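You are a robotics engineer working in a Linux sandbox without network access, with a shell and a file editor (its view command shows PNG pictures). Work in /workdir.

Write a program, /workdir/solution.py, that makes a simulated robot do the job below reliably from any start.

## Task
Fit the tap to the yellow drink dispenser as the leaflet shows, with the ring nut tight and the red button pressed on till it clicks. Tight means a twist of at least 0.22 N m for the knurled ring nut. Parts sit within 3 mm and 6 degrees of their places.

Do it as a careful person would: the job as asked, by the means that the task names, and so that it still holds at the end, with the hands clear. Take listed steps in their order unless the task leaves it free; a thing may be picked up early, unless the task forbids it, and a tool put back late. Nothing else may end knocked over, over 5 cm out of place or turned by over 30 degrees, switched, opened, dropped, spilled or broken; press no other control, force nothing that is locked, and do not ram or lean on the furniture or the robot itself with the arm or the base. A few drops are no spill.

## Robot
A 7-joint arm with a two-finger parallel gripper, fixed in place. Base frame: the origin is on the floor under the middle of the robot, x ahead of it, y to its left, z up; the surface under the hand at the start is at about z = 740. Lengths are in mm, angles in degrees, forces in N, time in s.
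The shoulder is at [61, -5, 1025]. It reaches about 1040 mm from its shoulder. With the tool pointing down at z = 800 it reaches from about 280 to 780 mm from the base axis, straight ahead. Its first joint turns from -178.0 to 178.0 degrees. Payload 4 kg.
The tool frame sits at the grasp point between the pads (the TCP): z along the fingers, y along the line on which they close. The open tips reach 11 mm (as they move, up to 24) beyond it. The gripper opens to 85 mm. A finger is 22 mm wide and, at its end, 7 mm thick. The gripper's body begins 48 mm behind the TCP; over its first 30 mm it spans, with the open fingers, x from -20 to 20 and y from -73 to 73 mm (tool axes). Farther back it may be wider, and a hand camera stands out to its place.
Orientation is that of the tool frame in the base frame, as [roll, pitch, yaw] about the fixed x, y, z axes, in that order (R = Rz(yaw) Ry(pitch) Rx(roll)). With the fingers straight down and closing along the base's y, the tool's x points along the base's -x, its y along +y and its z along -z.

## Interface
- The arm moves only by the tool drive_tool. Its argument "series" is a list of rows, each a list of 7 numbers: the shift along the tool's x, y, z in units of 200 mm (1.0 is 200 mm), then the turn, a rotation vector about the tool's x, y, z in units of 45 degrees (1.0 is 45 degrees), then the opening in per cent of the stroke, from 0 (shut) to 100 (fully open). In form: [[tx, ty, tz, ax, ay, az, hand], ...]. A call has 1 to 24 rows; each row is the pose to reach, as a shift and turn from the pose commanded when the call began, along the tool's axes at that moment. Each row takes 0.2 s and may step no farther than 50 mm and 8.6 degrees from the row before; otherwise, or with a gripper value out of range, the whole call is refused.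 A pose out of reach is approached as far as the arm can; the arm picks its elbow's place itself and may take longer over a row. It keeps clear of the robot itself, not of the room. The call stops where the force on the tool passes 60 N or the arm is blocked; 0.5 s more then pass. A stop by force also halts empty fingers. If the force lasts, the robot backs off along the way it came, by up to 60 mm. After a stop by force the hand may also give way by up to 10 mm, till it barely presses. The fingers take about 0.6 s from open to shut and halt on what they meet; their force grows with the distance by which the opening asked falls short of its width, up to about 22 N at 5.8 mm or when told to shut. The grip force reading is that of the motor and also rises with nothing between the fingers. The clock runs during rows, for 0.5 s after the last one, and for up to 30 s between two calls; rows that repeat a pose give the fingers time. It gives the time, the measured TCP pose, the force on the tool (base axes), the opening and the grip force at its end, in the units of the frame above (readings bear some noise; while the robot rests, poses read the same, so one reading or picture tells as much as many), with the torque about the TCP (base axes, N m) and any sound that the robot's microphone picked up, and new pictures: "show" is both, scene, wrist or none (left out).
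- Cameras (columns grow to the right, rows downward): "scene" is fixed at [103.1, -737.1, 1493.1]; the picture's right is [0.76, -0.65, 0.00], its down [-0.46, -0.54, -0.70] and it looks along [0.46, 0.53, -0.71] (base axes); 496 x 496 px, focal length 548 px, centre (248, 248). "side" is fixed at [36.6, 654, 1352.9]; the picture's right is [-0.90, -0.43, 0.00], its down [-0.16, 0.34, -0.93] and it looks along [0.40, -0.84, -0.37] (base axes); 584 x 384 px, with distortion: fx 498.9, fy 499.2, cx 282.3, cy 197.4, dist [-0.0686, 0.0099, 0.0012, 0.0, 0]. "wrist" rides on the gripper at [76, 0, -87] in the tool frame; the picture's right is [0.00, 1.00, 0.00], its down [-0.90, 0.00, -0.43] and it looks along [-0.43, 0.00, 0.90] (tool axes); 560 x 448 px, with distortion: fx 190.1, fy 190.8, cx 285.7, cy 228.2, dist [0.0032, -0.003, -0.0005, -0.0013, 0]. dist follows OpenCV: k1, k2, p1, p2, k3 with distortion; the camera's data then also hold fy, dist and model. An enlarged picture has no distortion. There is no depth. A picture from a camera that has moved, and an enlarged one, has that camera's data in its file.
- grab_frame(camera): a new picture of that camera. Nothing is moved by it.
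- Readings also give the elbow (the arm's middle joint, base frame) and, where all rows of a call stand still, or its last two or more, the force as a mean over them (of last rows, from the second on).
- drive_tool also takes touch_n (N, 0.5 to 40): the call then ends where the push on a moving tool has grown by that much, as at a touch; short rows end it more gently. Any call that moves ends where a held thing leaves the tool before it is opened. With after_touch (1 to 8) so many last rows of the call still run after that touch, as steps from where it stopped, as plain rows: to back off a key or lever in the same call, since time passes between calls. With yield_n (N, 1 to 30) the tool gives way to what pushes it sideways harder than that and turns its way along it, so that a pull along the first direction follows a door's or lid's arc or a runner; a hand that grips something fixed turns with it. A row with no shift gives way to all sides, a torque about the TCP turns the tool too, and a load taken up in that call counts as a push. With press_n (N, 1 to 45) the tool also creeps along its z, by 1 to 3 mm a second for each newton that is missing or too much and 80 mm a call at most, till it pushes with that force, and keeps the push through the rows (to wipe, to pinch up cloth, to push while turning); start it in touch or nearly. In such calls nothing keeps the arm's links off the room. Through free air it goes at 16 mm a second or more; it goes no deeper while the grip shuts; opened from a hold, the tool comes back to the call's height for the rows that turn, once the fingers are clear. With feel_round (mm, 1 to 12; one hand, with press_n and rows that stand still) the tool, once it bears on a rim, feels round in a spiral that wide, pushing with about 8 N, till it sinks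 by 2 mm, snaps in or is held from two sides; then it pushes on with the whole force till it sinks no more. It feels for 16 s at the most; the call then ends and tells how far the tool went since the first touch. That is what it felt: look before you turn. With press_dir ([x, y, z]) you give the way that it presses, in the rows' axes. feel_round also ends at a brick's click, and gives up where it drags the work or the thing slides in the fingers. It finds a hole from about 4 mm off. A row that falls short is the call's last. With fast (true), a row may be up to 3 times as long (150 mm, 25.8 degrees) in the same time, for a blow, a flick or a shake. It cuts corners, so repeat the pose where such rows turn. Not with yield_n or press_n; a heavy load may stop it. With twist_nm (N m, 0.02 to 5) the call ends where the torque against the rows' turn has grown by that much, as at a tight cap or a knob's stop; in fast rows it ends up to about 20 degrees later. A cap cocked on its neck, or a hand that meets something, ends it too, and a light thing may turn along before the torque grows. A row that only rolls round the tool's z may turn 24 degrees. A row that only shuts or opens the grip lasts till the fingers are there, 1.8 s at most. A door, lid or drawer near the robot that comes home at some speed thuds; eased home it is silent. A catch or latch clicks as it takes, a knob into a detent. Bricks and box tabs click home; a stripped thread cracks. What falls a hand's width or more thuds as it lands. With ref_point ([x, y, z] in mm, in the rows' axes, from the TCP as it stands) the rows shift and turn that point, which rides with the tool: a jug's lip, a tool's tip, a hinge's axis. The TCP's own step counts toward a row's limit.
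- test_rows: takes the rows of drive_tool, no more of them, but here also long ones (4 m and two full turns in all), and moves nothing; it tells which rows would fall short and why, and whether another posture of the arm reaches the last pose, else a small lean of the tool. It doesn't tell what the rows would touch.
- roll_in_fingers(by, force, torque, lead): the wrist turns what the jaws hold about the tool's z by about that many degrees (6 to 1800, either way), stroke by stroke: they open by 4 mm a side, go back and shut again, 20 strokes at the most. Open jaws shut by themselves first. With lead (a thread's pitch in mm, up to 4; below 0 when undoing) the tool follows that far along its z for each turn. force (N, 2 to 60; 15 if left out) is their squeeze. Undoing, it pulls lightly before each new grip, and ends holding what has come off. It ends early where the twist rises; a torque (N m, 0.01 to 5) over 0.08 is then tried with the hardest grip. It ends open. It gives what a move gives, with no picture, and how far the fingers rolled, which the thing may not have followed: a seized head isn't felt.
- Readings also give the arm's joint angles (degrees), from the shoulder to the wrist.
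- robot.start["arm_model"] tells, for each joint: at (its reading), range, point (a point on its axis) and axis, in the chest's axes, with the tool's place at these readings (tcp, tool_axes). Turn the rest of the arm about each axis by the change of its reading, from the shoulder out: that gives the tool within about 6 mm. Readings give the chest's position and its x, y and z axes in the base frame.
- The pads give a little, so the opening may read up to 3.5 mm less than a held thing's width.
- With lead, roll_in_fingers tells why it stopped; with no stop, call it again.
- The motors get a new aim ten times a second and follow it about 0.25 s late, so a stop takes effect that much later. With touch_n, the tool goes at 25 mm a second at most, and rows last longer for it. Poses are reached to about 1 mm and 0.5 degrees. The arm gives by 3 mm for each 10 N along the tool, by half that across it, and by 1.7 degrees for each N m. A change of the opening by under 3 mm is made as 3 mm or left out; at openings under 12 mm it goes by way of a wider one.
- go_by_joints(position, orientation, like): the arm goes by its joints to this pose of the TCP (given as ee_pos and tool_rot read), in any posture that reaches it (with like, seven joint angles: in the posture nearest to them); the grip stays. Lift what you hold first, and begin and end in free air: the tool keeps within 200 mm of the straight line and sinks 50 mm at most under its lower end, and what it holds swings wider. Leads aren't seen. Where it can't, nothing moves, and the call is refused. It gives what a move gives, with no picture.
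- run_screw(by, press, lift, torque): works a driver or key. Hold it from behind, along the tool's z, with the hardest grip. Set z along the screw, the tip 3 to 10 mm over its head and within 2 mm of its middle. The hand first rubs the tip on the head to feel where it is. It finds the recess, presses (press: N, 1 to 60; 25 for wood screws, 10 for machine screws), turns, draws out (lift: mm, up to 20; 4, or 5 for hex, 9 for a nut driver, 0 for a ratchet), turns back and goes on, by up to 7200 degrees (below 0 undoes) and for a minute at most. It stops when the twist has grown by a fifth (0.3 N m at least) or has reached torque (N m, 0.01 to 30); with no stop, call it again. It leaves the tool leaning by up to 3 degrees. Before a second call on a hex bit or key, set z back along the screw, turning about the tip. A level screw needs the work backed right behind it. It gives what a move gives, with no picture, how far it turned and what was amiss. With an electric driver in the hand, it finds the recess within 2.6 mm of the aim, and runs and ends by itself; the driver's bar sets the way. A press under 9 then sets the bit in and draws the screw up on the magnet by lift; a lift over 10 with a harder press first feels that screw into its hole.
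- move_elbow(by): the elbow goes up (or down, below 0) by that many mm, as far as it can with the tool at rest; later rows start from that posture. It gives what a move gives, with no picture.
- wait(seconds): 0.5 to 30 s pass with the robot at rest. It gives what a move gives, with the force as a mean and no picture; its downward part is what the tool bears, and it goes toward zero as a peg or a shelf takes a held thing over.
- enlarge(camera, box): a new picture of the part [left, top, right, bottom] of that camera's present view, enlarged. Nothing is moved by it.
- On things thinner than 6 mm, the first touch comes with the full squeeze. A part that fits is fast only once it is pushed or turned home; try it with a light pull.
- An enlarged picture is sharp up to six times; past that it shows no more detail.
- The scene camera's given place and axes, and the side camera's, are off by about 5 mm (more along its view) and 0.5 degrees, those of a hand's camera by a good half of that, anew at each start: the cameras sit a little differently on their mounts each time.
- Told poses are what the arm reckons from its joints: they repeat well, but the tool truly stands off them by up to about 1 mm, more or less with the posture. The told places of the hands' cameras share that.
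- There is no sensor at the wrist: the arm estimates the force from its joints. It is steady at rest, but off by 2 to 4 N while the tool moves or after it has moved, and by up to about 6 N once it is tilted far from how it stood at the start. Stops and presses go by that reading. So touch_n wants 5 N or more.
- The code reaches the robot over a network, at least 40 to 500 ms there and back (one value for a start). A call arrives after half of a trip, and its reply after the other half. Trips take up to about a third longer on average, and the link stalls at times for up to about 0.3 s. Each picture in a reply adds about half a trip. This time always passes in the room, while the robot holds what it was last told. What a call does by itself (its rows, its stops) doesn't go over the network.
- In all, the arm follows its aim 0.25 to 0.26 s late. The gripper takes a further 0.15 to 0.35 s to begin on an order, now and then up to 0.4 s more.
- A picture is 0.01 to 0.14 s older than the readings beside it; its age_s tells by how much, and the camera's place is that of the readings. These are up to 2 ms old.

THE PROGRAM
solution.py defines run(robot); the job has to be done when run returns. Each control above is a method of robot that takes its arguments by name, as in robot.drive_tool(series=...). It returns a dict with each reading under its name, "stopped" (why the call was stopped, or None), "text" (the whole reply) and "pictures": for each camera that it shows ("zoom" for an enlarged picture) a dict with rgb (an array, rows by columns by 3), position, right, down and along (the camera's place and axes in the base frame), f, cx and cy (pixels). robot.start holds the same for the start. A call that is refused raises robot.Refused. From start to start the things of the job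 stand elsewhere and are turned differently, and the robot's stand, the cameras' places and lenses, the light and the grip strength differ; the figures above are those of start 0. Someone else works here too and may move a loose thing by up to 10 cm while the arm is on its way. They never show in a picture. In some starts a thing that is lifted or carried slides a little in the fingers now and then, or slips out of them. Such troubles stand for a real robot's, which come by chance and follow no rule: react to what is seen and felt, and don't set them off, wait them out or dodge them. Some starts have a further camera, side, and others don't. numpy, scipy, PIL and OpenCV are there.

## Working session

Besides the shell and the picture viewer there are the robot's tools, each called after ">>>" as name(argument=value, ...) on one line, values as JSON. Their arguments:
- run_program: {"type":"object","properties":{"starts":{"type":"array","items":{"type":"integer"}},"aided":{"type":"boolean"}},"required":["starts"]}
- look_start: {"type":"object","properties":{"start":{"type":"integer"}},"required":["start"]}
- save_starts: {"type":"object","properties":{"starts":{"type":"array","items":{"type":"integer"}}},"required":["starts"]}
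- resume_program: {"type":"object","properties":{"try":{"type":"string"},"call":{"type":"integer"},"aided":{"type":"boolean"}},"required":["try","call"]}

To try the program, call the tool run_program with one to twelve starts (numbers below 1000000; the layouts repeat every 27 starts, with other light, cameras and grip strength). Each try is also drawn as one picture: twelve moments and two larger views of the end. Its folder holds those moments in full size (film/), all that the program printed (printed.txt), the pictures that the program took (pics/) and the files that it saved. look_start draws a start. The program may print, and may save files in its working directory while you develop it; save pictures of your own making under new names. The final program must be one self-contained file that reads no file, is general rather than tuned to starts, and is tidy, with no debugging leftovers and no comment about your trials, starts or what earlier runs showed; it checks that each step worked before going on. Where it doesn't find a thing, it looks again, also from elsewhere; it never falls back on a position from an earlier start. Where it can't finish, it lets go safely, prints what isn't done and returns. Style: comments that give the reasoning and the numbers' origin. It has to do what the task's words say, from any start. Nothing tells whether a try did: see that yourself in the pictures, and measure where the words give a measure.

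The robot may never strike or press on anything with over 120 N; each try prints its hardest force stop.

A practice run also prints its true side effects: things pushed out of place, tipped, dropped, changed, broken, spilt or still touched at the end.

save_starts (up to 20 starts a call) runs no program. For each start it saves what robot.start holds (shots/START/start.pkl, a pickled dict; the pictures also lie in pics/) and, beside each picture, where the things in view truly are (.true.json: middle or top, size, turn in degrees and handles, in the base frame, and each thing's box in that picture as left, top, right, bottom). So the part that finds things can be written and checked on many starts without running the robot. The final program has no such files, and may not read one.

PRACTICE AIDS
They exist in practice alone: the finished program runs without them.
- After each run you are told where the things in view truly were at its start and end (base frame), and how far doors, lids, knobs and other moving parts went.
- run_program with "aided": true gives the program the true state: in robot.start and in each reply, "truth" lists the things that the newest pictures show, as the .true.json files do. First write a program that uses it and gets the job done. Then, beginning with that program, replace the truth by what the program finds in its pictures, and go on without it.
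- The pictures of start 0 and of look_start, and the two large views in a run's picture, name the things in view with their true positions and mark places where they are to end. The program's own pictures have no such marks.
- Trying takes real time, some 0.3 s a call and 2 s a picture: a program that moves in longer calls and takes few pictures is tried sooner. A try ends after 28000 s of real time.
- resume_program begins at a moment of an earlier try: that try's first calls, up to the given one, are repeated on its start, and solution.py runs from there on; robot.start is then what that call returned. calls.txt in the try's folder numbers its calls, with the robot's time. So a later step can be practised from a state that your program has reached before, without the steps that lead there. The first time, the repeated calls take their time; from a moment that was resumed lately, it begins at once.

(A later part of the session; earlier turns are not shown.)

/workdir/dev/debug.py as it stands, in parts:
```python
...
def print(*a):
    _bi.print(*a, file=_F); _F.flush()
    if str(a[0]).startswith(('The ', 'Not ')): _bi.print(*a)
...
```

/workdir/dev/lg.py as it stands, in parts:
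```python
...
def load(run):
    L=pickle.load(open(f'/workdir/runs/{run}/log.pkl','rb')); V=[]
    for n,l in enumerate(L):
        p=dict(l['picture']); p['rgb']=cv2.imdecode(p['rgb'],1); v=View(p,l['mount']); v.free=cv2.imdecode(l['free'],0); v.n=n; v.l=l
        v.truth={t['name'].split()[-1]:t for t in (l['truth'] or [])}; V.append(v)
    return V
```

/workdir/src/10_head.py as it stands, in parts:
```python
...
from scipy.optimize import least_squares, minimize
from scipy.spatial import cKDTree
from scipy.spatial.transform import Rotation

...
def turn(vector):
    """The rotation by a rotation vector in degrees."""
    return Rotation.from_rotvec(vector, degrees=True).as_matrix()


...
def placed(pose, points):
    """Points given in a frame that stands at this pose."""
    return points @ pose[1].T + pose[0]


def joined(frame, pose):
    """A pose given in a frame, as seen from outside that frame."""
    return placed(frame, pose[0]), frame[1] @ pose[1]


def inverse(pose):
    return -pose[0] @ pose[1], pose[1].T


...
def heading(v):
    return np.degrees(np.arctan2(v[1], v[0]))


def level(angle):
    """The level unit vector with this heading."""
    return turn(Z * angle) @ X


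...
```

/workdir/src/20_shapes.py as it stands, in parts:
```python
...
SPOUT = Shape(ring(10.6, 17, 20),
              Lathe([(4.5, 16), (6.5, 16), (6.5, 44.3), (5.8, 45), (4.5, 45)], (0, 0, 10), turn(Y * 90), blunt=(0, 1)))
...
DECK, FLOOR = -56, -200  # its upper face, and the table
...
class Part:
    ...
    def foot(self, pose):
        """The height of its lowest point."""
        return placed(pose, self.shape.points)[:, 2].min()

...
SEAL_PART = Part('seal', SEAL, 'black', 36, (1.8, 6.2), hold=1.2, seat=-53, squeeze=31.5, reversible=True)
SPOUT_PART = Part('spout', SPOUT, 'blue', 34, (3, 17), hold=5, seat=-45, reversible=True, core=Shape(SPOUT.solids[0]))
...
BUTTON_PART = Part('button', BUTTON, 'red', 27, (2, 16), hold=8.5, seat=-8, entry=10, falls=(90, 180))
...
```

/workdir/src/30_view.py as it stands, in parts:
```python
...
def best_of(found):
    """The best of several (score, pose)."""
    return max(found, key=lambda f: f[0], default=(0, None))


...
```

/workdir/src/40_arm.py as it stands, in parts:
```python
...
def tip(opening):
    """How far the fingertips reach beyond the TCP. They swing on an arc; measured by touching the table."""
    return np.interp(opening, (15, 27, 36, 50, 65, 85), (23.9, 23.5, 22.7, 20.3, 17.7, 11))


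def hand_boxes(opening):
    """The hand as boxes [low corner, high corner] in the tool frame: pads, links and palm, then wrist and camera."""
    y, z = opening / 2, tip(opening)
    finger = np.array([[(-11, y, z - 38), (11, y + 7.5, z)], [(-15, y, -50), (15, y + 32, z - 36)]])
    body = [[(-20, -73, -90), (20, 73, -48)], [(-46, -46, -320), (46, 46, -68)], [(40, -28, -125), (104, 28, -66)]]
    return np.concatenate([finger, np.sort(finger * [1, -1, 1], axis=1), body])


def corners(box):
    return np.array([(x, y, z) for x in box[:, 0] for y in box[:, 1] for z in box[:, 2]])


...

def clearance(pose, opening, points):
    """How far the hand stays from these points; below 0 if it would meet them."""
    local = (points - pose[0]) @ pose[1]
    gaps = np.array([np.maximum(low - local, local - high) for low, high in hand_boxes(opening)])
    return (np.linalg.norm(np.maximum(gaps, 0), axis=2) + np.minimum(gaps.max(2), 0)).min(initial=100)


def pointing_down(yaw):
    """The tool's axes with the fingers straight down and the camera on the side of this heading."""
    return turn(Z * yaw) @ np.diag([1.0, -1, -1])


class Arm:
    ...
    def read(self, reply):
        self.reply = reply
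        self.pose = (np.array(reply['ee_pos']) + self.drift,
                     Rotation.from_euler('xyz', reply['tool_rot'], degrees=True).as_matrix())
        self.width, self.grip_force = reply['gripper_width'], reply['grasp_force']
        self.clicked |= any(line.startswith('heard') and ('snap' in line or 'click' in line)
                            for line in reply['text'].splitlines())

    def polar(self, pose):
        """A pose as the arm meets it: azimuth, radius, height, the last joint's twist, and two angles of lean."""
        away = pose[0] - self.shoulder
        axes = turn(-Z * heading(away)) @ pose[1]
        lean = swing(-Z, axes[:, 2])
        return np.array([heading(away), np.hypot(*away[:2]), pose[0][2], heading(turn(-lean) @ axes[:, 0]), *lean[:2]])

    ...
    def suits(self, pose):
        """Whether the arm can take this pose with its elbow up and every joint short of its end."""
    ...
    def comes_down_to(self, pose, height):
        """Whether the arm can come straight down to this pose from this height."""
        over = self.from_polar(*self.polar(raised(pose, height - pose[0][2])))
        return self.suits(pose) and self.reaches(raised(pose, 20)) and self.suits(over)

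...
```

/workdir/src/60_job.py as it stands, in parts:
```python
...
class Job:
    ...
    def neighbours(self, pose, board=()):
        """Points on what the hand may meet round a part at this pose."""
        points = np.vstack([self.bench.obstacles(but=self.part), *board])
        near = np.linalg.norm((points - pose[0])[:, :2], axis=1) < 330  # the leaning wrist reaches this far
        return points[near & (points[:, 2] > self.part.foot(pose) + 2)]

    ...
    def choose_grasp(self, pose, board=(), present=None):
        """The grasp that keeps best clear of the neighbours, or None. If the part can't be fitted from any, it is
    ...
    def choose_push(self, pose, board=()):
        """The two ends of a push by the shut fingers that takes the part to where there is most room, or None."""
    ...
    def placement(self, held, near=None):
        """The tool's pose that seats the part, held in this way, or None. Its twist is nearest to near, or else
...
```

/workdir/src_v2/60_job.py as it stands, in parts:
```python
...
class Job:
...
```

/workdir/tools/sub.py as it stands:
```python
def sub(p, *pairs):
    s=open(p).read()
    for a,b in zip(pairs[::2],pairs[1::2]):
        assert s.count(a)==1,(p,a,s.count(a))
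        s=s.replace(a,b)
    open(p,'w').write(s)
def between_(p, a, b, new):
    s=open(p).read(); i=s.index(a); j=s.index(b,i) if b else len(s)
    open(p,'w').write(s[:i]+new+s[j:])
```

```bash
cd /workdir && sed -n 1,300p src/60_job.py
```

```text
# ---------------------------------------------------------------------------------------------------- the job

class Job:
    HOVER = 55  # the fingertips stay this far over their goal for the last look; the stem stands 48 high at most
    PUSH = 40  # a part that is in a tight spot is pushed this far, which makes room for a finger and to spare
    LEAN = 56  # the hand leans this far at most; its body then passes 20 mm over the table

    def __init__(self, robot):
        self.arm = Arm(robot)
        self.bench = Bench(self.arm)
        self.part = PARTS[0]  # the part whose turn it is
        self.held = None  # its pose in the tool frame, while it is in the fingers
        self.sightings = 0  # how many measurements that pose rests on
        self.last = None  # where it was last known to be
        self.grasps = []  # the grasps that have been tried on it
        self.misses = 0  # how often in a row it could not be taken
        self.torques = [0.05] * 3  # the readings while the nut is turned; their offset is about this at most
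        self.vacated = []  # places where parts stood, and where one can be stood again

    def get_ready(self):
        for _ in range(5):
            self.bench.find_dispenser()
            if self.bench.calibrate():
                return self.bench.survey()
        raise Trouble('the stub cannot be measured')

    def rise(self, height=None):
        arm = self.arm
        height = height or self.bench.safe
        for _ in range(3):  # a part that drops out halts the move
            if arm.aim[0][2] > height - 1 or arm.shift(Z * (height - arm.aim[0][2])):
                break

    def lower(self, goal, short):
        """Go down gently till something bears the part. True if that is less than short over the goal."""
        for force in (7, 10, 10):  # a ring that rubs on the thread stops the hand early, and so may a false reading
            self.arm.feel(raised(goal, -1.5), force)
            if self.arm.pose[0][2] < goal[0][2] + short:
                return True
            if not self.holds():
                break
        return False

    # Choosing how to hold a part

    def pads_on(self, pose, axes):
        """The pose of a tool with these axes that gets most of its pads on the part, or None if that is too little."""
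        part, up = self.part, pose[1][:, 2]
        facing = -axes[:, 2] @ up
        height = np.mean(part.band) + facing * np.ptp(part.band) / 2
        point = pose[0] + up * height  # on the part's axis; it has to come well between the pads
        across = np.arange(-9, 9.1, 0.5)  # its distances from the middle of the pads, which are 22 mm wide

        def room(normal, clear):
            """How far the fingertips may pass that point before a corner is lower than it by clear."""
            return (clear - 11 * abs(axes[:, 0] @ normal) - across * (axes[:, 0] @ normal)) / -(axes[:, 2] @ normal)

        # They stay 1.2 mm over what the part rests on, and over what will be under it on the dispenser.
        depth = np.minimum(12, room(Z, point[2] - part.foot(pose) - 1.2 - (part.width / 2 + 13.5) * abs(axes[2, 1])))
        if facing > 0.9:
            depth = np.minimum(depth, room(up, height - part.hold))
        merit = 1 / (1 / np.maximum(depth, 0.01) + 1 / (11 - np.abs(across)))
        k = np.argmax(merit)
        return (point - axes @ (across[k], 0, tip(part.width) - depth[k]), axes) if merit[k] > 1.4 else None

    def gap(self, pose, opening, points, floor):
        """How far the hand stays from these points, and its body, by 8 mm more, from the height floor."""
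        body = np.vstack([corners(box) for box in hand_boxes(opening)[4:]])
        return min(clearance(pose, opening, points), placed(pose, body)[:, 2].min() - floor - 8)

    def neighbours(self, pose, board=()):
        """Points on what the hand may meet round a part at this pose."""
        points = np.vstack([self.bench.obstacles(but=self.part), *board])
        near = np.linalg.norm((points - pose[0])[:, :2], axis=1) < 330  # the leaning wrist reaches this far
        return points[near & (points[:, 2] > self.part.foot(pose) + 2)]

    def ranked_grasps(self, pose, points, pitches, present=None):
        """Grasps across the part's axis, pitched about the line on which the fingers close; the best comes first."""
        arm, part, options = self.arm, self.part, []

        def like(grasp, other, degrees):
            return np.linalg.norm(other[0] - grasp[0]) < 20 and np.linalg.norm(turn_from(other[1], grasp[1])) < degrees

        for spin in np.arange(0, 360, 7.5):
            # The spout is taken across its nozzle; beyond 24 degrees from that a pad would meet it.
            askew = abs(wrap(2 * spin)) / 2 if part is SPOUT_PART else 0
            for pitch in pitches if askew < 24 else ():
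                axes = pose[1] @ pointing_down(spin) @ turn(Y * pitch)
                lean, roll = between(axes[:, 2], -Z), abs(between(axes[:, 1], Z) - 90)
                grasp = self.pads_on(pose, axes) if lean <= self.LEAN and roll < 25 else None
                if not grasp or not arm.comes_down_to(grasp, self.bench.safe):
                    continue
                gap = self.gap(grasp, part.width + 12, points, part.foot(pose))
                # Costs are in degrees of lean, now or when the part is upright.
                cost = max(lean, min(abs(pitch), 60)) + roll + askew / 4 - 3 * min(gap, 10)
                # The leaflet stands beyond the parts, so the camera is best kept to one side.
                cost += abs(abs(arm.polar(grasp)[3]) - 90) / 30
                # The present grasp is kept if it is nearly as good, and one that came to nothing is avoided.
                cost += 15 * sum(like(grasp, other, 20) for other in self.grasps)
                cost -= 6 * bool(present and like(grasp, present, 4.5))
                if gap > 0.5:
                    options.append((cost, grasp))
        return [grasp for _, grasp in sorted(options, key=lambda option: option[0])]

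    def choose_grasp(self, pose, board=(), present=None):
        """The grasp that keeps best clear of the neighbours, or None. If the part can't be fitted from any, it is
        one from which it can be stood up, or else laid down where there is more room."""
        points = self.neighbours(pose, board)
        for grasp in self.ranked_grasps(pose, points, range(-25, 26, 5), present):
            # With a margin, since it will sit a little differently in the fingers.
            if all(self.placement(joined(inverse(grasp), (pose[0], pose[1] @ turn(Z * off)))) for off in (-5, 5)):
                return grasp
        grasps = self.ranked_grasps(pose, points, range(-180, 180, 5), present)
        for tilt in self.rests():
            for grasp in grasps[:60]:
                if self.parking(joined(inverse(grasp), pose), tilt):
                    return grasp
        return None

    def rests(self):
        """The tilts at which the part can be set down, the most useful first."""
        return (0, 180, 90) if self.part.reversible else (0, 90, 180)

    def parking(self, held, tilt):
        """The tool's pose that sets the part, held in this way, on a free place at this tilt, or None."""
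        arm, part, options = self.arm, self.part, []
        pitch = heading([-held[1][2, 2], held[1][0, 2]])
        lean = min(wrap(pitch + tilt), wrap(pitch - tilt), key=abs)
        for place in self.vacated if abs(lean) <= self.LEAN + 5 else ():
            points = self.neighbours((place, np.eye(3)))
            room = np.linalg.norm((points - place)[:, :2], axis=1).min(initial=99) - np.abs(part.shape.points[:, :2]).max()
            for twist in range(-150, 151, 15):
                axes = pointing_down(heading(place - arm.shoulder) + twist) @ turn(Y * lean)
                pose = joined((np.zeros(3), axes), held)
                tips = corners(hand_boxes(part.width)[0]) @ axes[2]  # they may come down before the part does
                goal = place - np.array([*part.middle(pose)[:2], min(part.foot(pose), tips.min())]), axes
                if arm.comes_down_to(goal, self.bench.safe):
                    gap = min(room, self.gap(goal, part.width + 12, points, place[2]))
                    # Round the base the hand has most freedom to lean, for this move and for the next.
                    if gap > 2:
                        options.append((min(gap, 20) - abs(abs(twist) - 90) / 6 - arm.polar(goal)[1] / 20, goal))
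        for _, goal in sorted(options, key=lambda option: -option[0]):
            # On its side it must lie so that it can be stood up next.
            pose = joined(goal, held)
            if tilt != 90 or self.ranked_grasps(pose, self.neighbours(pose), (-55, -45, 45, 55)):
                return goal
        return None

    def choose_push(self, pose, board=()):
        """The two ends of a push by the shut fingers that takes the part to where there is most room, or None."""
        arm, part, options = self.arm, self.part, []
        points, middle = self.neighbours(pose, board), part.middle(pose)
        skin = placed(pose, part.shape.points)
        for angle in range(0, 360, 15):
            way = level(angle)
            # No other thing may be pushed along, and the places where parts stood are away from the table's edge.
            rooms = [cKDTree(points).query(skin + way * far)[0].min(initial=20) for far in (15, 30, self.PUSH)]
            merit = min(rooms[-1], 20) - min(np.linalg.norm(middle + way * self.PUSH - p) for p in self.vacated) / 10
            behind = ((skin - middle) @ way)[np.abs((skin - middle) @ np.cross(Z, way)) < 14].min() - 7.5 - 2
            for side, lean in product((-90, 90), range(-45, 46, 15)) if min(rooms) > 1.5 else ():
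                axes = pointing_down(angle + side) @ turn(Y * lean)
                # The fingertips pass just under its middle, so that it slides; a ring on its rim then topples.
                start = middle + way * behind - axes[:, 2] * tip(0)
                start[2] = max(start[2] - 3, part.foot(pose) + 2 - (corners(hand_boxes(0)[0]) @ axes[2]).min())
                ends = (start, axes), (start + way * (self.PUSH + 2), axes)
                if arm.comes_down_to(ends[0], self.bench.safe) and arm.suits(ends[1]):
                    gap = min(self.gap(end, 0, points, part.foot(pose)) for end in ends)
                    if gap > 1:
                        options.append((merit + min(gap, 5) - abs(lean) / 10, ends))
        return best_of(options)[1]

    def placement(self, held, near=None):
        """The tool's pose that seats the part, held in this way, or None. Its twist is nearest to near, or else
        such that the part hangs over the dispenser while the hand stands off, and has not far to fall."""
        arm, part, (top, axes) = self.arm, self.part, self.bench.stub
        if between(held[1][:, 2], -Z) > 30:
            return None
        near = wrap(heading(axes[:, 0]) - heading(top - arm.shoulder)) if near is None else near
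        ribs = np.vstack([placed((top, axes), box_skin(box)) for box in RIBS])
        # Only the spout has a way round.
        poses = [joined((top + Z * part.seat, turn(Z * spin) @ axes), inverse(held))
                 for spin in ([0] if part is SPOUT_PART else range(0, 360, 10))]
        for pose in sorted(poses, key=lambda p: abs(arm.polar(p)[3] - near)):
            if (arm.suits(pose) and arm.suits(raised(pose, part.entry - part.seat + 5))
                    and clearance(pose, part.width + 8, ribs) > 1):
                return pose
        return None

    # Taking a part and setting it down

    def hover(self, goal, opening):
        """Bring the hand over a pose. False if it meets something."""
        arm, safe = self.arm, self.bench.safe
        goal = raised(goal, self.HOVER)
        arm.opening = opening
        if np.linalg.norm(goal[0] - arm.aim[0]) > 12 or np.linalg.norm(turn_from(goal[1], arm.aim[1])) > 8:
            if not arm.travel(raised(goal, max(safe - goal[0][2], 0)), safe):
                return False
        return not arm.feel(goal, force=9, step=8) or not arm.feel(goal, force=9, step=4)

    def pick(self):
        """Find the loose part and take it. False if that has to be tried again."""
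        bench, part = self.bench, self.part
        bench.search(part, self.last)
        pose = bench.loose[part]
        self.last, self.misses = part.middle(pose), self.misses + 1
        if not self.vacated or (pose[1][2, 2] > 0.999 and not bench.on_deck(pose[0])):
            self.vacated.append(np.array([*self.last[:2], part.foot(pose)]))
        grasp = self.choose_grasp(pose) if self.misses < 4 else None
        for _ in range(3):
            if not grasp:
                return self.push(pose)
            if not self.hover(grasp, part.width + 12):
                self.grasps.append(grasp)
                self.rise()
                bench.find_dispenser()
                return False
            # Things may have been moved while the hand was on its way: look round, then closely at the part.
            around = bench.look_down(self.last, 260)
            bench.take_stock(around, self.last, but=part)
            pose = bench.follow(bench.look_down(placed(pose, part.shape.middle), 100), part)
            if not pose:
                del bench.loose[part]
                if self.misses > 2:
                    bench.leads.append(self.last)
                    self.misses = 0
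                return False
            bench.loose[part], before = pose, grasp
            board = bench.board_points(around, self.last)
            grasp = self.choose_grasp(pose, [board], before) or self.choose_grasp(pose, present=before)
            if grasp and np.linalg.norm(turn_from(before[1], grasp[1])) < 8:
                return self.take(pose, grasp)
        return False

    def push(self, pose):
        """Push a part that the fingers can't get round to where there is more room. It has to be found again then."""
        arm, bench, part = self.arm, self.bench, self.part
        view = bench.look_over(self.last, span=260)
        bench.take_stock(view, self.last, but=part)
        ends = self.choose_push(pose, [bench.board_points(view, self.last)]) or self.choose_push(pose)
        if not ends:
            raise Trouble(f'the hand cannot get at the {part.name}')
        if self.hover(ends[0], 0) and not arm.feel(ends[0]):
            arm.feel(ends[1])
            arm.shift(unit(ends[0][0] - ends[1][0]) * 4)
            self.last = self.last + ends[1][0] - ends[0][0]
        self.misses = 0
        del bench.loose[part]
        return False

    def take(self, pose, grasp):
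        """Go down from over a grasp, grip the part and lift it. False if it isn't properly in the fingers then."""
        arm, part = self.arm, self.part
        self.grasps.append(grasp)
        tips = placed(grasp, corners(hand_boxes(part.width)[0]))[:, 2].min()
        arm.settle(raised(grasp, placed(pose, part.shape.points)[:, 2].max() - tips + 2))
        for _ in range(2):
            if not arm.feel(grasp) or arm.pose[0][2] < grasp[0][2] + 2:
                break
        else:
            return False
        for _ in range(6):  # rubber that gives can make the fingers halt early
            arm.grip(part.squeeze)
            if not arm.reply['stopped']:
                break
        if not self.gripping() or abs(arm.width - part.width) > 5:
            arm.grip(part.width + 12)
            return False
        self.held = joined(inverse(arm.pose), pose)
        self.held[0][1] -= part.middle(self.held)[1]  # the fingers centre it
        self.misses = 0
        self.sightings = 3  # the known height of what it stood on makes this worth several pictures
        self.bench.loose.pop(part, None)
        arm.shift(Z * 18, step=8)  # straight out of the holder, if it stands in that
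        self.rise(arm.aim[0][2] + 35)
        return self.inspect()

    def gripping(self):
        """Empty fingers either shut fully or, if asked for the seal's opening, press on nothing."""
        return self.arm.width > 4 and self.arm.grip_force > 0.8

    def holds(self):
        """Whether the part is still in the fingers. They are given time to shut if it has just left them."""
        if self.held:
            self.arm.grip(self.part.squeeze)
            if not self.gripping():
                self.held, self.last = None, self.arm.pose[0]
                self.bench.upset.add(self.part)
        return bool(self.held)

    def inspect(self):
        """Measure how the part sits in the fingers. False if it isn't to be seen there."""
        arm, part = self.arm, self.part
        if not self.gripping():
            return False
        view = arm.look(placed(joined(arm.pose, self.held), part.shape.middle), 110 if part is SPOUT_PART else 90)
        place, axes = known = joined(arm.pose, self.held)
        across = arm.pose[1][:, 1]
        # Rubber is flattened between the pads, which themselves give by 1.1 mm.
        squash = np.eye(3) - np.outer(across, across) * max(1 - (arm.width + 1.1) / part.width, 0) * (part.squeeze > 0)
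```

```bash
cd /workdir && sed -n 300,560p src/60_job.py; cat dev/t14.py; cat dev/debug.py; cat tools/build.sh tools/drops.sh
```

```text
        squash = np.eye(3) - np.outer(across, across) * max(1 - (arm.width + 1.1) / part.width, 0) * (part.squeeze > 0)
        # The pads let it slide along them and pitch between them; a spout can also roll like a wheel.
        turns = [across * 4] + [axes[:, 2] * 2] * (part is SPOUT_PART)
        found = []
        for pitches, within in (((0, 7, -7), 8), ((0, 15, -15, 30, -30), 20)):
            for pitch in pitches if best_of(found)[0] < 0.6 else ():
                for _, start in sweep(view, part.core, squash @ turn(across * pitch) @ axes, place[2], place, within):
                    start = self.bench.aim_nozzle(view, start) if part is SPOUT_PART else start
                    found.append(fit([view], part.shape, start, free_shifts(view, start[0]), turns))
        # End on, any turned shape fits its own circles fairly well, so a large change has to fit clearly better.
        score, pose = max(found, key=lambda f: f[0] - 0.005 * between(f[1][1][:, 2], axes[:, 2]), default=(0, None))
        if score < 0.42:
            return False
        pose = pose[0], np.linalg.solve(squash, pose[1])
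        # One picture gives the distance only to 1 or 2 mm and the pitch to 2 degrees. So long as the part
        # shows no sign of having slid, these are averaged with what was known.
        before, now = part.middle(known), part.middle(pose)
        ray, turned = unit(now - view.eye), turn_from(axes, pose[1])
        slid = np.linalg.norm(np.cross(now - before, ray)) > 1.2 or np.linalg.norm(turned) > 4
        self.sightings = 1 if slid else self.sightings + 1
        axes = turn(turned / self.sightings) @ axes
        middle = now - ray * ((now - before) @ ray) * (1 - 1 / self.sightings)
        self.held = joined(inverse(arm.pose), (middle - axes @ part.core.middle, axes))
        return True

    def let_go(self):
        """Open the fingers and draw them up, off the part."""
        self.arm.grip(self.part.width + 8)
        self.held, self.last = None, self.arm.pose[0]
        self.arm.shift(Z * 40, step=12)

    def set_down(self):
        """Put the held part on a free place, upright if the hand can lean that far, to take it better."""
        arm, bench, part = self.arm, self.bench, self.part
        goal = next(filter(None, (self.parking(self.held, tilt) for tilt in self.rests())), None)
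        if not goal:
            raise Trouble(f'there is no room to set the {part.name} down')
        arm.travel(raised(goal, bench.safe - goal[0][2]), bench.safe)
        if not self.holds():
            return
        arm.feel(raised(goal, 8), force=9, step=8)
        if self.holds():
            self.lower(goal, 2)
        if self.holds():
            bench.loose[part] = joined(arm.pose, self.held)
            bench.upset.add(part)
            self.let_go()

    # Fitting a part

    def place(self):
        """Bring the held part down on the stub till it rests. False if it is lost or won't go on."""
        arm, bench, part = self.arm, self.bench, self.part
        lift, twist = part.entry - part.seat + 6, None

        def goal():
            return self.inspect() and self.placement(self.held, twist)

        seat = self.placement(self.held)
        for _ in range(4):
            if not seat:
                break
            twist = arm.polar(seat)[3]
            # Stand off, so that the part doesn't hide the stub. It is carried no higher than needed.
            aside = seat[0] + Z * (lift + 6) - 62 * unit(seat[1][:, 0] * [1, 1, 0]), seat[1]
            arrived = arm.travel(aside, aside[0][2] + 4)
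            seat = goal()
            if not seat or not arrived:
                continue
            view = arm.look(bench.stub[0] - Z * 20, 130, [placed(joined(arm.pose, self.held), part.shape.points)])
            if not bench.measure_stub(view):
                self.rise()
                bench.find_dispenser()
                seat = self.placement(self.held)
                continue
            seat = self.placement(self.held, twist)
            if seat:
                arm.settle(raised(seat, lift))
                seat = goal()
            if seat:
                arm.settle(raised(seat, lift - 3))
                arm.clicked = False
                # The nut stops where its thread begins, 4 mm up, and the button 1 mm up.
                rests = self.lower(seat, 6.5 if part is NUT_PART else 3)
                if not self.holds():
                    break
                if part is NUT_PART and arm.pose[0][2] < seat[0][2] + 1.2:  # upside down it slides past the thread
                    self.held = part.turned_over(self.held)
                elif rests:
                    return True
                arm.move(raised(seat, lift), step=10)
                seat = self.placement(self.held)
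        return False

    def on_stub(self):
        """The part's pose if it is on the stub, home or not, or else None.

        It has play there, which one view would take for height, so there is one from above and one aslant."""
        arm, bench, part = self.arm, self.bench, self.part
        twist = np.clip(arm.polar(arm.aim)[3], -140, 140)
        for twist in (twist, twist - np.copysign(100, twist)):
            over = bench.stub[0] + Z * 55, pointing_down(heading(bench.stub[0] - arm.shoulder) + twist)
            arm.travel(over, over[0][2])
            arm.grip(70)
            views = [arm.look(bench.stub[0] - Z * 20, 130)]
            arm.shift(-70 * arm.aim[1][:, 0])
            views.append(arm.look(bench.stub[0] - Z * 20, 130))
            bench.fitted[part] = part.seat
            seen = bench.measure_stub(views[1])
            del bench.fitted[part]
            if not (seen or bench.measure_stub(views[1])):
                bench.find_dispenser()
                continue
            pose = bench.on_stub(views, part)
            if pose:
                return pose
        return None

    def within(self, pose, height):
        """Whether a part on the stub is less than this over its seat, and, if it is the spout, between the ribs."""
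        return (bool(pose) and pose[0][2] < self.bench.top + self.part.seat + height
                and between(pose[1][:, 0], self.bench.stub[1][:, 0]) < 12)

    def tighten(self):
        """Screw the nut down. True once it has taken well over 0.22 N m."""
        arm, bench = self.arm, self.bench
        azimuth = heading(bench.stub[0] - arm.shoulder)
        wound = pointing_down(azimuth + 145)
        arm.opening = 48
        arm.travel((bench.stub[0] + Z * 35, wound), bench.top + 50)
        # The fingertips go to the nut's lower half, 8 mm over the spout's nozzle.
        if arm.feel((bench.stub[0] + Z * 3.5, wound), force=9):
            return False
        for _ in range(7):  # it runs free for about three turns, and a stroke is 290 degrees
            if not arm.move((bench.stub[0] + Z * 3.5, wound)):
                return False
            if not bench.measure_stub(arm.look(bench.stub[0] - Z * 20, 130), within=4):
                return False
            arm.settle((bench.stub[0] + Z * 3.5, wound))
            arm.grip(0)
            if abs(arm.width - 35) > 3:
                arm.grip(48)
                return False
            if self.stroke(azimuth):
                return True
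        return False

    def stroke(self, azimuth):
        """Turn the gripped nut as far as the wrist goes, and let go. True if it became tight on the way."""
        arm = self.arm
        # The dispenser turns along on the table at 0.25 N m; pressed down by 10 N it bears about 0.4.
        pressed = self.bench.stub[0] - Z * 2.5
        arm.move((pressed, pointing_down(azimuth + 145)))
        # The torque shows in its reading and in the hand's lag, 1.7 degrees for each N m. Each scatters by
        # 0.08 N m and has an offset, so their mean is compared with what it was while the nut ran free.
        rises, twist, tight = [0], 145, False
        while twist > -145 and not tight:
            # From free to tight takes about 20 degrees, so the steps are short at any sign of a rise.
            twist -= 4 if len(rises) == 1 or rises[-1] > 0.12 or sum(rises[-4:]) / 4 > 0.09 else 16
            axes = pointing_down(azimuth + twist)
            if not arm.move((pressed, axes)):
                break
            torque = (arm.reply['ft_torque'][2] + turn_from(axes, arm.pose[1])[2] / 1.7) / 2
            rises.append(torque - np.median(self.torques))
            self.torques.append(torque)
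            # A weak grip climbs over the knurls, which are 30 degrees apart. The torque then peaks at 0.3 or more,
            # and the nut keeps that peak, while the mean stays lower.
            tight = any(sum(rises[-steps:]) / steps > least for steps, least in ((3, 0.3), (6, 0.23), (10, 0.16)))
        arm.move((pressed + Z * 5, arm.pose[1]))
        arm.grip(48)
        return tight

    def press_button(self):
        """Press on the button with the shut fingertips, harder each time, till it has clicked."""
        arm, bench = self.arm, self.bench
        top = bench.stub[0] + Z * (BUTTON_PART.seat + 23 + tip(0))
        over = top + Z * 8, arm.aim[1]
        arm.move(raised(over, 14))
        arm.grip(0)
        for force in (15, 22, 32):
            arm.settle(over)
            arm.feel(raised(over, -12 - force), force=force, step=1.5)  # the arm gives 0.8 mm for each newton
            arm.move(over, step=10)
            if arm.clicked:
                break
        return arm.clicked

    def drive_home(self):
        """Tighten the nut or press the button that rests on the stub. True if that worked and it is at its seat."""
        self.bench.fitted[self.part] = self.part.seat + 2
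        done = self.tighten() if self.part is NUT_PART else self.press_button()
        del self.bench.fitted[self.part]
        return done and self.within(self.on_stub(), 3)

    def retake(self, pose):
        """Take a part that sits wrongly on the stub off it again."""
        grasp = self.choose_grasp(pose)
        return bool(grasp) and self.hover(grasp, self.part.width + 12) and self.take(pose, grasp)

    def fit_part(self, part):
        """Whatever befalls the part, look where it is and take the next step from there."""
        bench = self.bench
        self.part, self.grasps, self.misses, self.arm.clicked, bench.leads = part, [], 0, False, []
        self.last = self.vacated[-1] if self.vacated else bench.stub[0] + Z * FLOOR
        drives = 0
        for _ in range(14):
            near = part not in bench.loose and np.linalg.norm(self.last - bench.stub[0]) < 150
            pose = self.on_stub() if near else None
            if part in (NUT_PART, BUTTON_PART) and self.within(pose, 7):
                home, drives = self.drive_home(), drives + 1
            else:
                home = self.within(pose, 3)
                if not home and (self.retake(pose) if pose else self.pick()) and self.place():
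                    self.let_go()
                elif self.holds():
                    self.set_down()
            if home:
                bench.fitted[part] = part.seat
                return
            if drives == 3:
                break
        raise Trouble(f'the {part.name} will not go on')

    def withdraw(self):
        """Leave nothing in the fingers, and take the hand clear."""
        try:
            if self.holds():
                self.set_down()
        finally:
            self.rise(self.bench.safe + 40)


def run(robot):
    job = Job(robot)
    try:
        job.get_ready()
        for part in PARTS:
            job.fit_part(part)
        print('The tap is fitted.')
    except (Trouble, robot.Refused) as trouble:
        left = ', '.join(part.name for part in PARTS if part not in job.bench.fitted)
        print(f'Not finished: {trouble}. Still to be fitted: {left}.')
    try:
        job.withdraw()
    except (Trouble, robot.Refused) as trouble:
        print(f'The hand could not be cleared: {trouble}.')
exec(open('dev/lg.py').read())
class R: start=pickle.load(open(glob.glob('shots/*/start.pkl')[0],'rb'))
V=load('026_start29'); j=Job(R); b=j.bench; b.stub,b.top,b.white=V[54].l['bench']; b.fitted={SEAL_PART:-53}
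I=np.eye(3)
b.loose={SPOUT_PART:(np.array([530.56,-460.22,748.37]),turn(Z*62)),BUTTON_PART:(np.array([566,-437,748.4]),I),HOLDER_PART:(np.array([552.8,-478.2,748.4]),I),STEM_PART:(np.array([520,-544,740.]),I),NUT_PART:(np.array([453,-513,748.]),I)}
j.part=SPOUT_PART; j.vacated=[np.array([433,-402,748.4]),np.array([493,-440,748.4])]
t=time.time(); print(j.choose_grasp(b.loose[SPOUT_PART]),time.time()-t)
e=j.choose_push(b.loose[SPOUT_PART]); print(e and (e[0][0],e[1][0],j.arm.polar(e[0])),time.time()-t)
j.part=BUTTON_PART; ax=b.stub[1]
for p in [(np.array([-60,84,FLOOR+13.5]),turn(Y*90)),(np.array([-60,84+11,FLOOR+13.5]),turn(Z*-90)@turn(Y*90)),(np.array([-60,86,FLOOR]),I)]:
    pose=joined(b.stub,p); t=time.time(); g=j.choose_grasp(pose); print(g and j.arm.polar(g),time.time()-t)
    e=j.choose_push(pose); print(e and (placed(inverse(b.stub),e[0][0]),placed(inverse(b.stub),e[1][0]),j.arm.polar(e[0])),time.time()-t)


# ---- development wrapper (not part of the final program)
import pickle as _pk, time as _time, traceback as _tb
from PIL import Image as _Im
np.set_printoptions(suppress=True, precision=2, linewidth=200)
import builtins as _bi
_F = open('trace.txt', 'w')
def print(*a):
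    _bi.print(*a, file=_F); _F.flush()
    if str(a[0]).startswith(('The ', 'Not ')): _bi.print(*a)
_STORY = []; _TINT = []; _LOG = []; _ERR = []; _SHEET = []
def _name(shape):
    for n in ('SEAL', 'SPOUT', 'NUT', 'STEM', 'BUTTON', 'HOLDER'):
        if shape.solids[0] is globals()[n].solids[0]: return n.lower()
    return 'stub'
def _draw(view, shape, pose, text):
    s = view.scale(pose[0]); k = 3.2 / s
    c = view.project(pose[0] + pose[1] @ (shape.middle if _name(shape) != 'stub' else -Z * 15))
    M = np.array([[k, 0, 128 - k * c[0]], [0, k, 128 - k * c[1]]])
    im = cv2.warpAffine(view.rgb.astype(np.uint8), M, (256, 256), flags=cv2.INTER_CUBIC)
    P, _ = shape.outline(pose, view, 3.0)
    for u in np.round(view.project(placed(pose, P)) @ M[:, :2].T + M[:, 2]).astype(int):
        if 0 <= u[0] < 256 and 0 <= u[1] < 256: im[u[1], u[0]] = (0, 255, 0)
    cv2.putText(im, text, (2, 12), 0, .42, (255, 255, 0), 1)
    _SHEET.append(im)
_fit = fit
def fit(views, shape, pose, *a, **k):
    s, p = _fit(views, shape, pose, *a, **k)
    v = views[0]
    if _QUIET[0] <= 0:
        _draw(v, shape, p, '%d %s %.2f z%.1f' % (getattr(v, 'n', -1), _name(shape), s, p[0][2]))
        print('    fit', getattr(v, 'n', -1), _name(shape), '%.2f' % s, p[0], 'tilt %.1f' % between(p[1][:, 2], Z), 'yaw %.1f' % heading(p[1][:, 0]))
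    return s, p
_QUIET = [0]
_look = Arm.look
def _look2(self, point, span, blockers=()):
    v = _look(self, point, span, blockers); v.n = len(_LOG)
    _LOG.append(dict(picture=self.robot.last_zoom, mount=self.mount.copy(), free=cv2.imencode('.png', v.free)[1], pose=self.pose, width=self.width, point=np.array(point), truth=self.robot.last_truth, bench=(_JOB[0].bench.stub, _JOB[0].bench.top, _JOB[0].bench.white), part=_JOB[0].part.name))
    return v
Arm.look = _look2
_DROPS = list(globals().get('_DROPS', [])); _JOB = []
class _Robot:
    def mischief(s, f, k):
        job = _JOB[0]; rows = np.array(k['series'])
        if not job.held or job.part.name not in _DROPS: s.due = None; return f(**k)
        if s.due is None: s.due = s.t + s.rng.uniform(*globals().get('_WHEN', (3, 10)))
        n = int((s.due - s.t) / 0.2)
        if n >= len(rows) or not rows[:, :6].any(): return f(**k)
        n = max(n, 1); _DROPS.remove(job.part.name); s.due = None
        rows = np.vstack([rows[:n], rows[n - 1:n], rows[n - 1:n]]); rows[n:, 6] = (job.part.width + 7) / 0.85
        r = dict(f(**dict(k, series=rows.tolist()))); r['stopped'] = 'dropped'
        s.r.drive_tool(series=[[0] * 6 + [job.arm.opening / 0.85]] * 8); r['gripper_width'] = job.arm.opening; r['grasp_force'] = 0.1
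        T = [t for c in ('scene', 'wrist') for t in s.r.grab_frame(camera=c).get('truth', []) if t['name'].split()[-1] == job.part.name.split()[-1]]
        _STORY.append('DROP(z%.0f %s)' % (r['ee_pos'][2], T and '%s t%s' % ([int(c) for c in T[0]['centre']], T[0]['tilt']))); print('  DROP', _STORY[-1])
        return r
    def __init__(s, r): s.r = r; s.start = r.start; s.Refused = r.Refused; s.calls = 0; s.last_truth = None; s.t = 0; s.due = None; s.rng = np.random.default_rng(int(abs(r.start['pictures']['scene']['position'][0]) * 1000))
    def __getattr__(s, n):
        f = getattr(s.r, n)
        def g(**k):
            r = s.mischief(f, k) if n == 'drive_tool' and _DROPS else f(**k); s.calls += 1; s.t = r.get('t', s.t)
            if n == 'enlarge':
                z = dict(r['pictures']['zoom']); z['rgb'] = cv2.imencode('.jpg', z['rgb'], [1, 97])[1]; s.last_zoom = z; s.last_truth = r.get('truth')
            elif 'ee_pos' in r:
                extra = [l[:110] for l in r['text'].split('\n') if l.split(':')[0] not in ('t', 'ee_pos', 'tool_rot', 'wrist_force', 'ft_torque', 'gripper_width', 'grasp_force', 'joint angles', 'elbow', 'chest position', 'chest axes', 'mean force') and not l.startswith('joints allow')]
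                print('      #%d' % s.calls, n[:5], len(k.get('series', [])), r['t'], r['ee_pos'], r['tool_rot'], 'F', r['wrist_force'], 'Tz', r['ft_torque'][2], 'w', r['gripper_width'], r['grasp_force'], 'j7', r['joint angles'][6], *extra)
            return r
        return g
def _trace(cls, *names):
    for n in names:
        def wrap_(f, n=n):
            def g(self, *a, **k):
                print('  >', n, *[x.name for x in a if isinstance(x, Part)], self.part.name if isinstance(self, Job) else '', '#%d' % self.arm.robot.calls)
                q = n in ('calibrate',); _QUIET[0] += q
                try: r = f(self, *a, **k)
                finally: _QUIET[0] -= q
                if n in ('find_dispenser', 'calibrate', 'measure_stub'): print('  <', n, r, self.stub[0], '%.1f' % heading(self.stub[1][:, 0]), self.arm.mount if n == 'calibrate' else '')
                elif n == 'inspect': print('  <', n, r, *([self.held[0], 'axis', self.held[1][:, 2].round(3), 'x', self.held[1][:, 0], 'n', self.sightings] if r else []))
                elif n == 'survey': print('  <', {p.name: q[0].round(1).tolist() for p, q in self.loose.items()})
                elif n in ('confirm', 'search'): print('  <', n, r, *([self.loose[a[0]][0], 'axis', self.loose[a[0]][1][:, 2]] if a[0] in self.loose else []))
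                elif n == 'choose_grasp' and r: print('  <', n, r[0], 'polar', self.arm.polar(r)[3:], 'pitch %.0f' % between(r[1][:, 2], -a[0][1][:, 2]))
                elif n == 'on_stub' and r: print('  <', n, r[0] - self.bench.stub[0] - Z * self.part.seat, '%.1f' % between(r[1][:, 0], self.bench.stub[1][:, 0]))
                elif n == 'choose_push' and r: print('  <', n, r[0][0], r[1][0], self.arm.polar(r[0])[3:])
                else: print('  <', n, r)
                if isinstance(self, Job) and n in ('pick', 'push', 'place', 'set_down', 'on_stub', 'drive_home', 'retake'): _STORY.append(n + ('' if r or n == 'set_down' else '!'))
                if n == 'fit_part': _STORY.append('|')
                return r
            return g
        if hasattr(cls, n): setattr(cls, n, wrap_(getattr(cls, n)))
_trace(Bench, 'find_dispenser', 'calibrate', 'measure_stub', 'survey', 'confirm', 'search')
if 'Job' in globals(): _trace(Job, *[n for n in vars(Job) if not n.startswith('_') and callable(vars(Job)[n]) and n not in ('placement', 'pads_on', 'gap', 'ranked_grasps', 'rests', 'parking', 'neighbours', 'lower', 'holds', 'let_go', 'gripping', 'within', 'rise')])
_tint = Bench.tint
def _tint2(self, colour, view):
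    t = _tint(self, colour, view); _TINT.append((view.n, t, (colour / self.white).round())); return t; print('    tint', view.n, t, (colour / self.white).round(), np.median(view.rgb[..., 1][view.free > 0])); return t
Bench.tint = _tint2
_init = Job.__init__
def _init2(self, robot): _JOB.append(self); _init(self, robot)
Job.__init__ = _init2
_spot = Bench.spot
def _spot2(self, views, part, *a, **k):
    _QUIET[0] += 1
    try: r = _spot(self, views, part, *a, **k)
    finally: _QUIET[0] -= 1
    sc = [(s, p) for s, p in sorted(self.scores, key=lambda f: -f[0]) if p]
    if sc: print('    spot', [v.n for v in views], part.name, *['%.2f@%.0f%s' % (s, between(p[1][:, 2], Z), part.middle(p).round().astype(int)) for s, p in sc[:3]])
    if sc and len(views) > 1:
        for v in views: _draw(v, part.shape, sc[0][1], '%d %s %.2f' % (v.n, part.name, sc[0][0]))
    return r
Bench.spot = _spot2
_run = run
def run(robot):
    t = _time.time(); r = _Robot(robot)
    try: _run(r)
    except Exception as e: print(_tb.format_exc()); _ERR.append(repr(e))
    _pk.dump(_LOG, open('log.pkl', 'wb'))
    for i in range(0, len(_SHEET), 42):
        ims = _SHEET[i:i + 42]
        ims += [ims[0] * 0] * (-len(ims) % 7)
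        _Im.fromarray(np.vstack([np.hstack(ims[j:j + 7]) for j in range(0, len(ims), 7)])).save('fits%d.jpg' % (i // 42), quality=90)
    _bi.print(' '.join(_STORY).replace('pick place on_stub |', 'ok').replace('pick place on_stub on_stub drive_home |', 'ok'))
    _bi.print(*_ERR, 'END real %.0f s, %d calls, %d looks' % (_time.time() - t, r.calls, len(_LOG)))
cd /workdir; cat src/*.py "$@" > solution.py; python -m py_compile solution.py && wc -l solution.py
# usage: drops.sh "['seal', 'button']" [when]
cd /workdir; (echo; echo "_DROPS = $1"; [ -n "$2" ] && echo "_WHEN = $2"; cat dev/debug.py) > /tmp/x.py; sh tools/build.sh /tmp/x.py
```

```bash
cd /workdir && sh tools/build.sh && cat dev/lg.py && cat > dev/t15.py <<'EOF'
exec(open('dev/lg.py').read())
class R: start=pickle.load(open(glob.glob('shots/*/start.pkl')[0],'rb'))
V=load('026_start29'); j=Job(R); b=j.bench; b.stub,b.top,b.white=V[54].l['bench']; b.fitted={SEAL_PART:-53}
I=np.eye(3); arm=j.arm
print(b.stub[0], heading(b.stub[1][:,0]), arm.shoulder)
b.loose={}
j.vacated=[np.array([433,-402,748.4]),np.array([493,-440,748.4])]
j.part=part=BUTTON_PART
for side in (1,-1):
  for p in [(np.array([-60,side*86,FLOOR+13.5]),turn(Y*90)),(np.array([-60,side*(73+23),FLOOR+13.5]),turn(Z*-90*side)@turn(Y*90)),(np.array([-60,side*86,FLOOR]),I)]:
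    pose=joined(b.stub,p); points=j.neighbours(pose)
    print('pose',pose[0], arm.polar((pose[0],pointing_down(0)))[:2], len(points), 'dist',cKDTree(points).query(placed(pose,part.shape.points))[0].min())
    t=time.time(); g=j.choose_grasp(pose); print('  grasp',g and arm.polar(g),time.time()-t)
    e=j.choose_push(pose); print('  push',e and (placed(inverse(b.stub),e[0][0]),placed(inverse(b.stub),e[1][0]),arm.polar(e[0])),time.time()-t)
EOF
python dev/t15.py
```

```text
1487 solution.py
import pickle,time,sys,glob
from PIL import Image
for f in sorted(glob.glob('/workdir/src/*.py')): exec(open(f).read())
exec(open('/workdir/dev/t1.py').read().split("if __name__")[0].split("linewidth=200)")[1])
np.set_printoptions(suppress=True,precision=2,linewidth=200)
def load(run):
    L=pickle.load(open(f'/workdir/runs/{run}/log.pkl','rb')); V=[]
    for n,l in enumerate(L):
        p=dict(l['picture']); p['rgb']=cv2.imdecode(p['rgb'],1); v=View(p,l['mount']); v.free=cv2.imdecode(l['free'],0); v.n=n; v.l=l
        v.truth={t['name'].split()[-1]:t for t in (l['truth'] or [])}; V.append(v)
    return V
[ 534.99 -247.46  940.37] -80.25000000000003 [  59.9    0.  1024.7]
pose [ 609.59 -173.76  753.87] [-17.54 576.5 ] 6260 dist 1.1946929396956474
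  grasp None 0.9651768207550049
  push None 1.94724440574646
pose [ 619.45 -172.07  753.87] [-17.09 585.41] 6260 dist 1.2063979642893952
  grasp None 0.619016170501709
  push None 1.8777132034301758
pose [ 609.59 -173.76  740.37] [-17.54 576.5 ] 6260 dist 1.2611495711838678
  grasp None 5.747707366943359
  push None 6.764336824417114
pose [ 440.07 -202.89  753.87] [-28.09 430.93] 6260 dist 1.1946929396956443
  grasp None 0.82499098777771
  push None 1.898867130279541
pose [ 430.22 -204.59  753.87] [-28.92 423.07] 6260 dist 1.2063979642893872
  grasp [ -28.78  424.38  767.41 -141.47   12.46  -15.65] 0.918769359588623
  push None 2.0142531394958496
pose [ 440.07 -202.89  740.37] [-28.09 430.93] 6260 dist 1.2611495711838316
  grasp None 5.545971632003784
  push None 6.600816011428833
```

```bash
cd /workdir && cat tools/sub.py && python - <<'EOF'
exec(open('tools/sub.py').read())
sub('src/10_head.py', 'from scipy.spatial import cKDTree\n', '')
between_('src/40_arm.py', 'def clearance(', 'def pointing_down', '''def box_gap(pose, boxes, points):
    """How far boxes that stand at this pose stay from these points; below 0 if they would meet them."""
    local = (points - pose[0]) @ pose[1]
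    gaps = np.array([np.maximum(low - local, local - high) for low, high in boxes])
    return (np.linalg.norm(np.maximum(gaps, 0), axis=2) + np.minimum(gaps.max(2), 0)).min(initial=100)


''')
sub('src/60_job.py', 'min(clearance(pose, opening, points), placed', 'min(box_gap(pose, hand_boxes(opening), points), placed',
    'and clearance(pose, part.width + 8, ribs) > 1', 'and box_gap(pose, hand_boxes(part.width + 8), ribs) > 1',
    "    PUSH = 40  # a part that is in a tight spot is pushed this far, which makes room for a finger and to spare\n", "")
between_('src/60_job.py', '    def choose_push(', '    def placement(', '''    def choose_push(self, pose, board=()):
        """The two ends of a push by the shut fingers that takes the part to where there is most room, or None."""
        arm, part, options = self.arm, self.part, []
        points, middle = self.neighbours(pose, board), part.middle(pose)
        # 40 mm make room for a finger and to spare; the longer pushes take it along the dispenser and past its end.
        for angle, length in product(heading(self.bench.stub[1][:, 0]) + np.arange(0, 360, 15), (40, 90, 140)):
            frame, way = (middle, turn(Z * angle)), level(angle)
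            skin = placed(inverse(frame), placed(pose, part.shape.points))
            box = np.array([skin.min(0), skin.max(0)])
            if box_gap(frame, [(box[0] * [0, 1, 1], box[1] + X * length)], points) < -2:  # it may only brush things
                continue
            # The places where parts stood are away from the table's edge.
            merit = (min(box_gap(frame, [box + X * length], points), 25) - length / 20
                     - min(np.linalg.norm(middle + way * length - place) for place in self.vacated) / 20)
            behind = skin[np.abs(skin[:, 1]) < 14, 0].min() - 7.5 - 2  # a finger is 7.5 thick
            for side, lean in product((-90, 90), range(-self.LEAN, self.LEAN + 1, 14)):
                axes = pointing_down(angle + side) @ turn(Y * lean)
                # The fingertips pass just under its middle, so that it slides; a ring on its rim then topples.
                start = middle + way * behind - axes[:, 2] * tip(0)
                start[2] = max(start[2] - 3, part.foot(pose) + 2 - (corners(hand_boxes(0)[0]) @ axes[2]).min())
                ends = (start, axes), (start + way * (length + 2), axes)
                if arm.comes_down_to(ends[0], self.bench.safe) and arm.suits(ends[1]):
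                    gap = min(self.gap((at, axes), 0, points, part.foot(pose))
                              for at in np.linspace(start, ends[1][0], length // 30 + 1))
                    if gap > 1:
                        options.append((merit + min(gap, 5) - abs(lean) / 7, ends))
        return best_of(options)[1]

''')
EOF
grep -n clearance src/*.py dev/debug.py; python dev/t15.py; python dev/t14.py | head -2
```

```text
def sub(p, *pairs):
    s=open(p).read()
    for a,b in zip(pairs[::2],pairs[1::2]):
        assert s.count(a)==1,(p,a,s.count(a))
        s=s.replace(a,b)
    open(p,'w').write(s)
def between_(p, a, b, new):
    s=open(p).read(); i=s.index(a); j=s.index(b,i) if b else len(s)
    open(p,'w').write(s[:i]+new+s[j:])
[ 534.99 -247.46  940.37] -80.25000000000003 [  59.9    0.  1024.7]
None 1.4471626281738281
None 2.9773082733154297Traceback (most recent call last):
  File "/workdir/dev/t15.py", line 12, in <module>
    print('pose',pose[0], arm.polar((pose[0],pointing_down(0)))[:2], len(points), 'dist',cKDTree(points).query(placed(pose,part.shape.points))[0].min())
                                                                                         ^^^^^^^
NameError: name 'cKDTree' is not defined
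```

```bash
cd /workdir && sed -i '1a from scipy.spatial import cKDTree' dev/t15.py && python dev/t15.py; cat > dev/t16.py <<'EOF'
exec(open('dev/t14.py').read().split('t=time')[0])
import matplotlib; matplotlib.use('Agg'); import matplotlib.pyplot as plt
pose=b.loose[SPOUT_PART]; P=j.neighbours(pose); S=placed(pose,SPOUT.points)
plt.figure(figsize=(7,7)); plt.plot(*P[:,:2].T,'k.',ms=1); plt.plot(*S[:,:2].T,'b.',ms=1); plt.axis('equal'); plt.xlim(430,650); plt.ylim(-580,-360); plt.savefig('/tmp/p.png')
middle=SPOUT_PART.middle(pose)
for angle in range(0,360,15):
    frame=(middle,turn(Z*angle)); skin=placed(inverse(frame),S); box=np.array([skin.min(0),skin.max(0)])
    print(angle, box_gap(frame, [(box[0] * [0, 1, 1], box[1] + X * 40)], P).round(1), end='; ')
EOF
python dev/t16.py
```

```text
[ 534.99 -247.46  940.37] -80.25000000000003 [  59.9    0.  1024.7]
pose [ 609.59 -173.76  753.87] [-17.54 576.5 ] 6260 dist 1.1946929396956474
  grasp None 1.2890806198120117
  push None 8.203221321105957
pose [ 619.45 -172.07  753.87] [-17.09 585.41] 6260 dist 1.2063979642893952
  grasp None 0.877347469329834
  push None 8.08985948562622
pose [ 609.59 -173.76  740.37] [-17.54 576.5 ] 6260 dist 1.2611495711838678
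  grasp None 7.347956895828247
  push None 14.311960697174072
pose [ 440.07 -202.89  753.87] [-28.09 430.93] 6260 dist 1.1946929396956443
  grasp None 0.9023020267486572
  push None 6.490179538726807
pose [ 430.22 -204.59  753.87] [-28.92 423.07] 6260 dist 1.2063979642893872
  grasp [ -28.78  424.38  767.41 -141.47   12.46  -15.65] 0.9257469177246094
  push None 6.5473387241363525
pose [ 440.07 -202.89  740.37] [-28.09 430.93] 6260 dist 1.2611495711838316
  grasp None 5.550709962844849
  push None 10.599708795547485Traceback (most recent call last):
  File "/workdir/dev/t16.py", line 2, in <module>
    import matplotlib; matplotlib.use('Agg'); import matplotlib.pyplot as plt
    ^^^^^^^^^^^^^^^^^
ModuleNotFoundError: No module named 'matplotlib'
```

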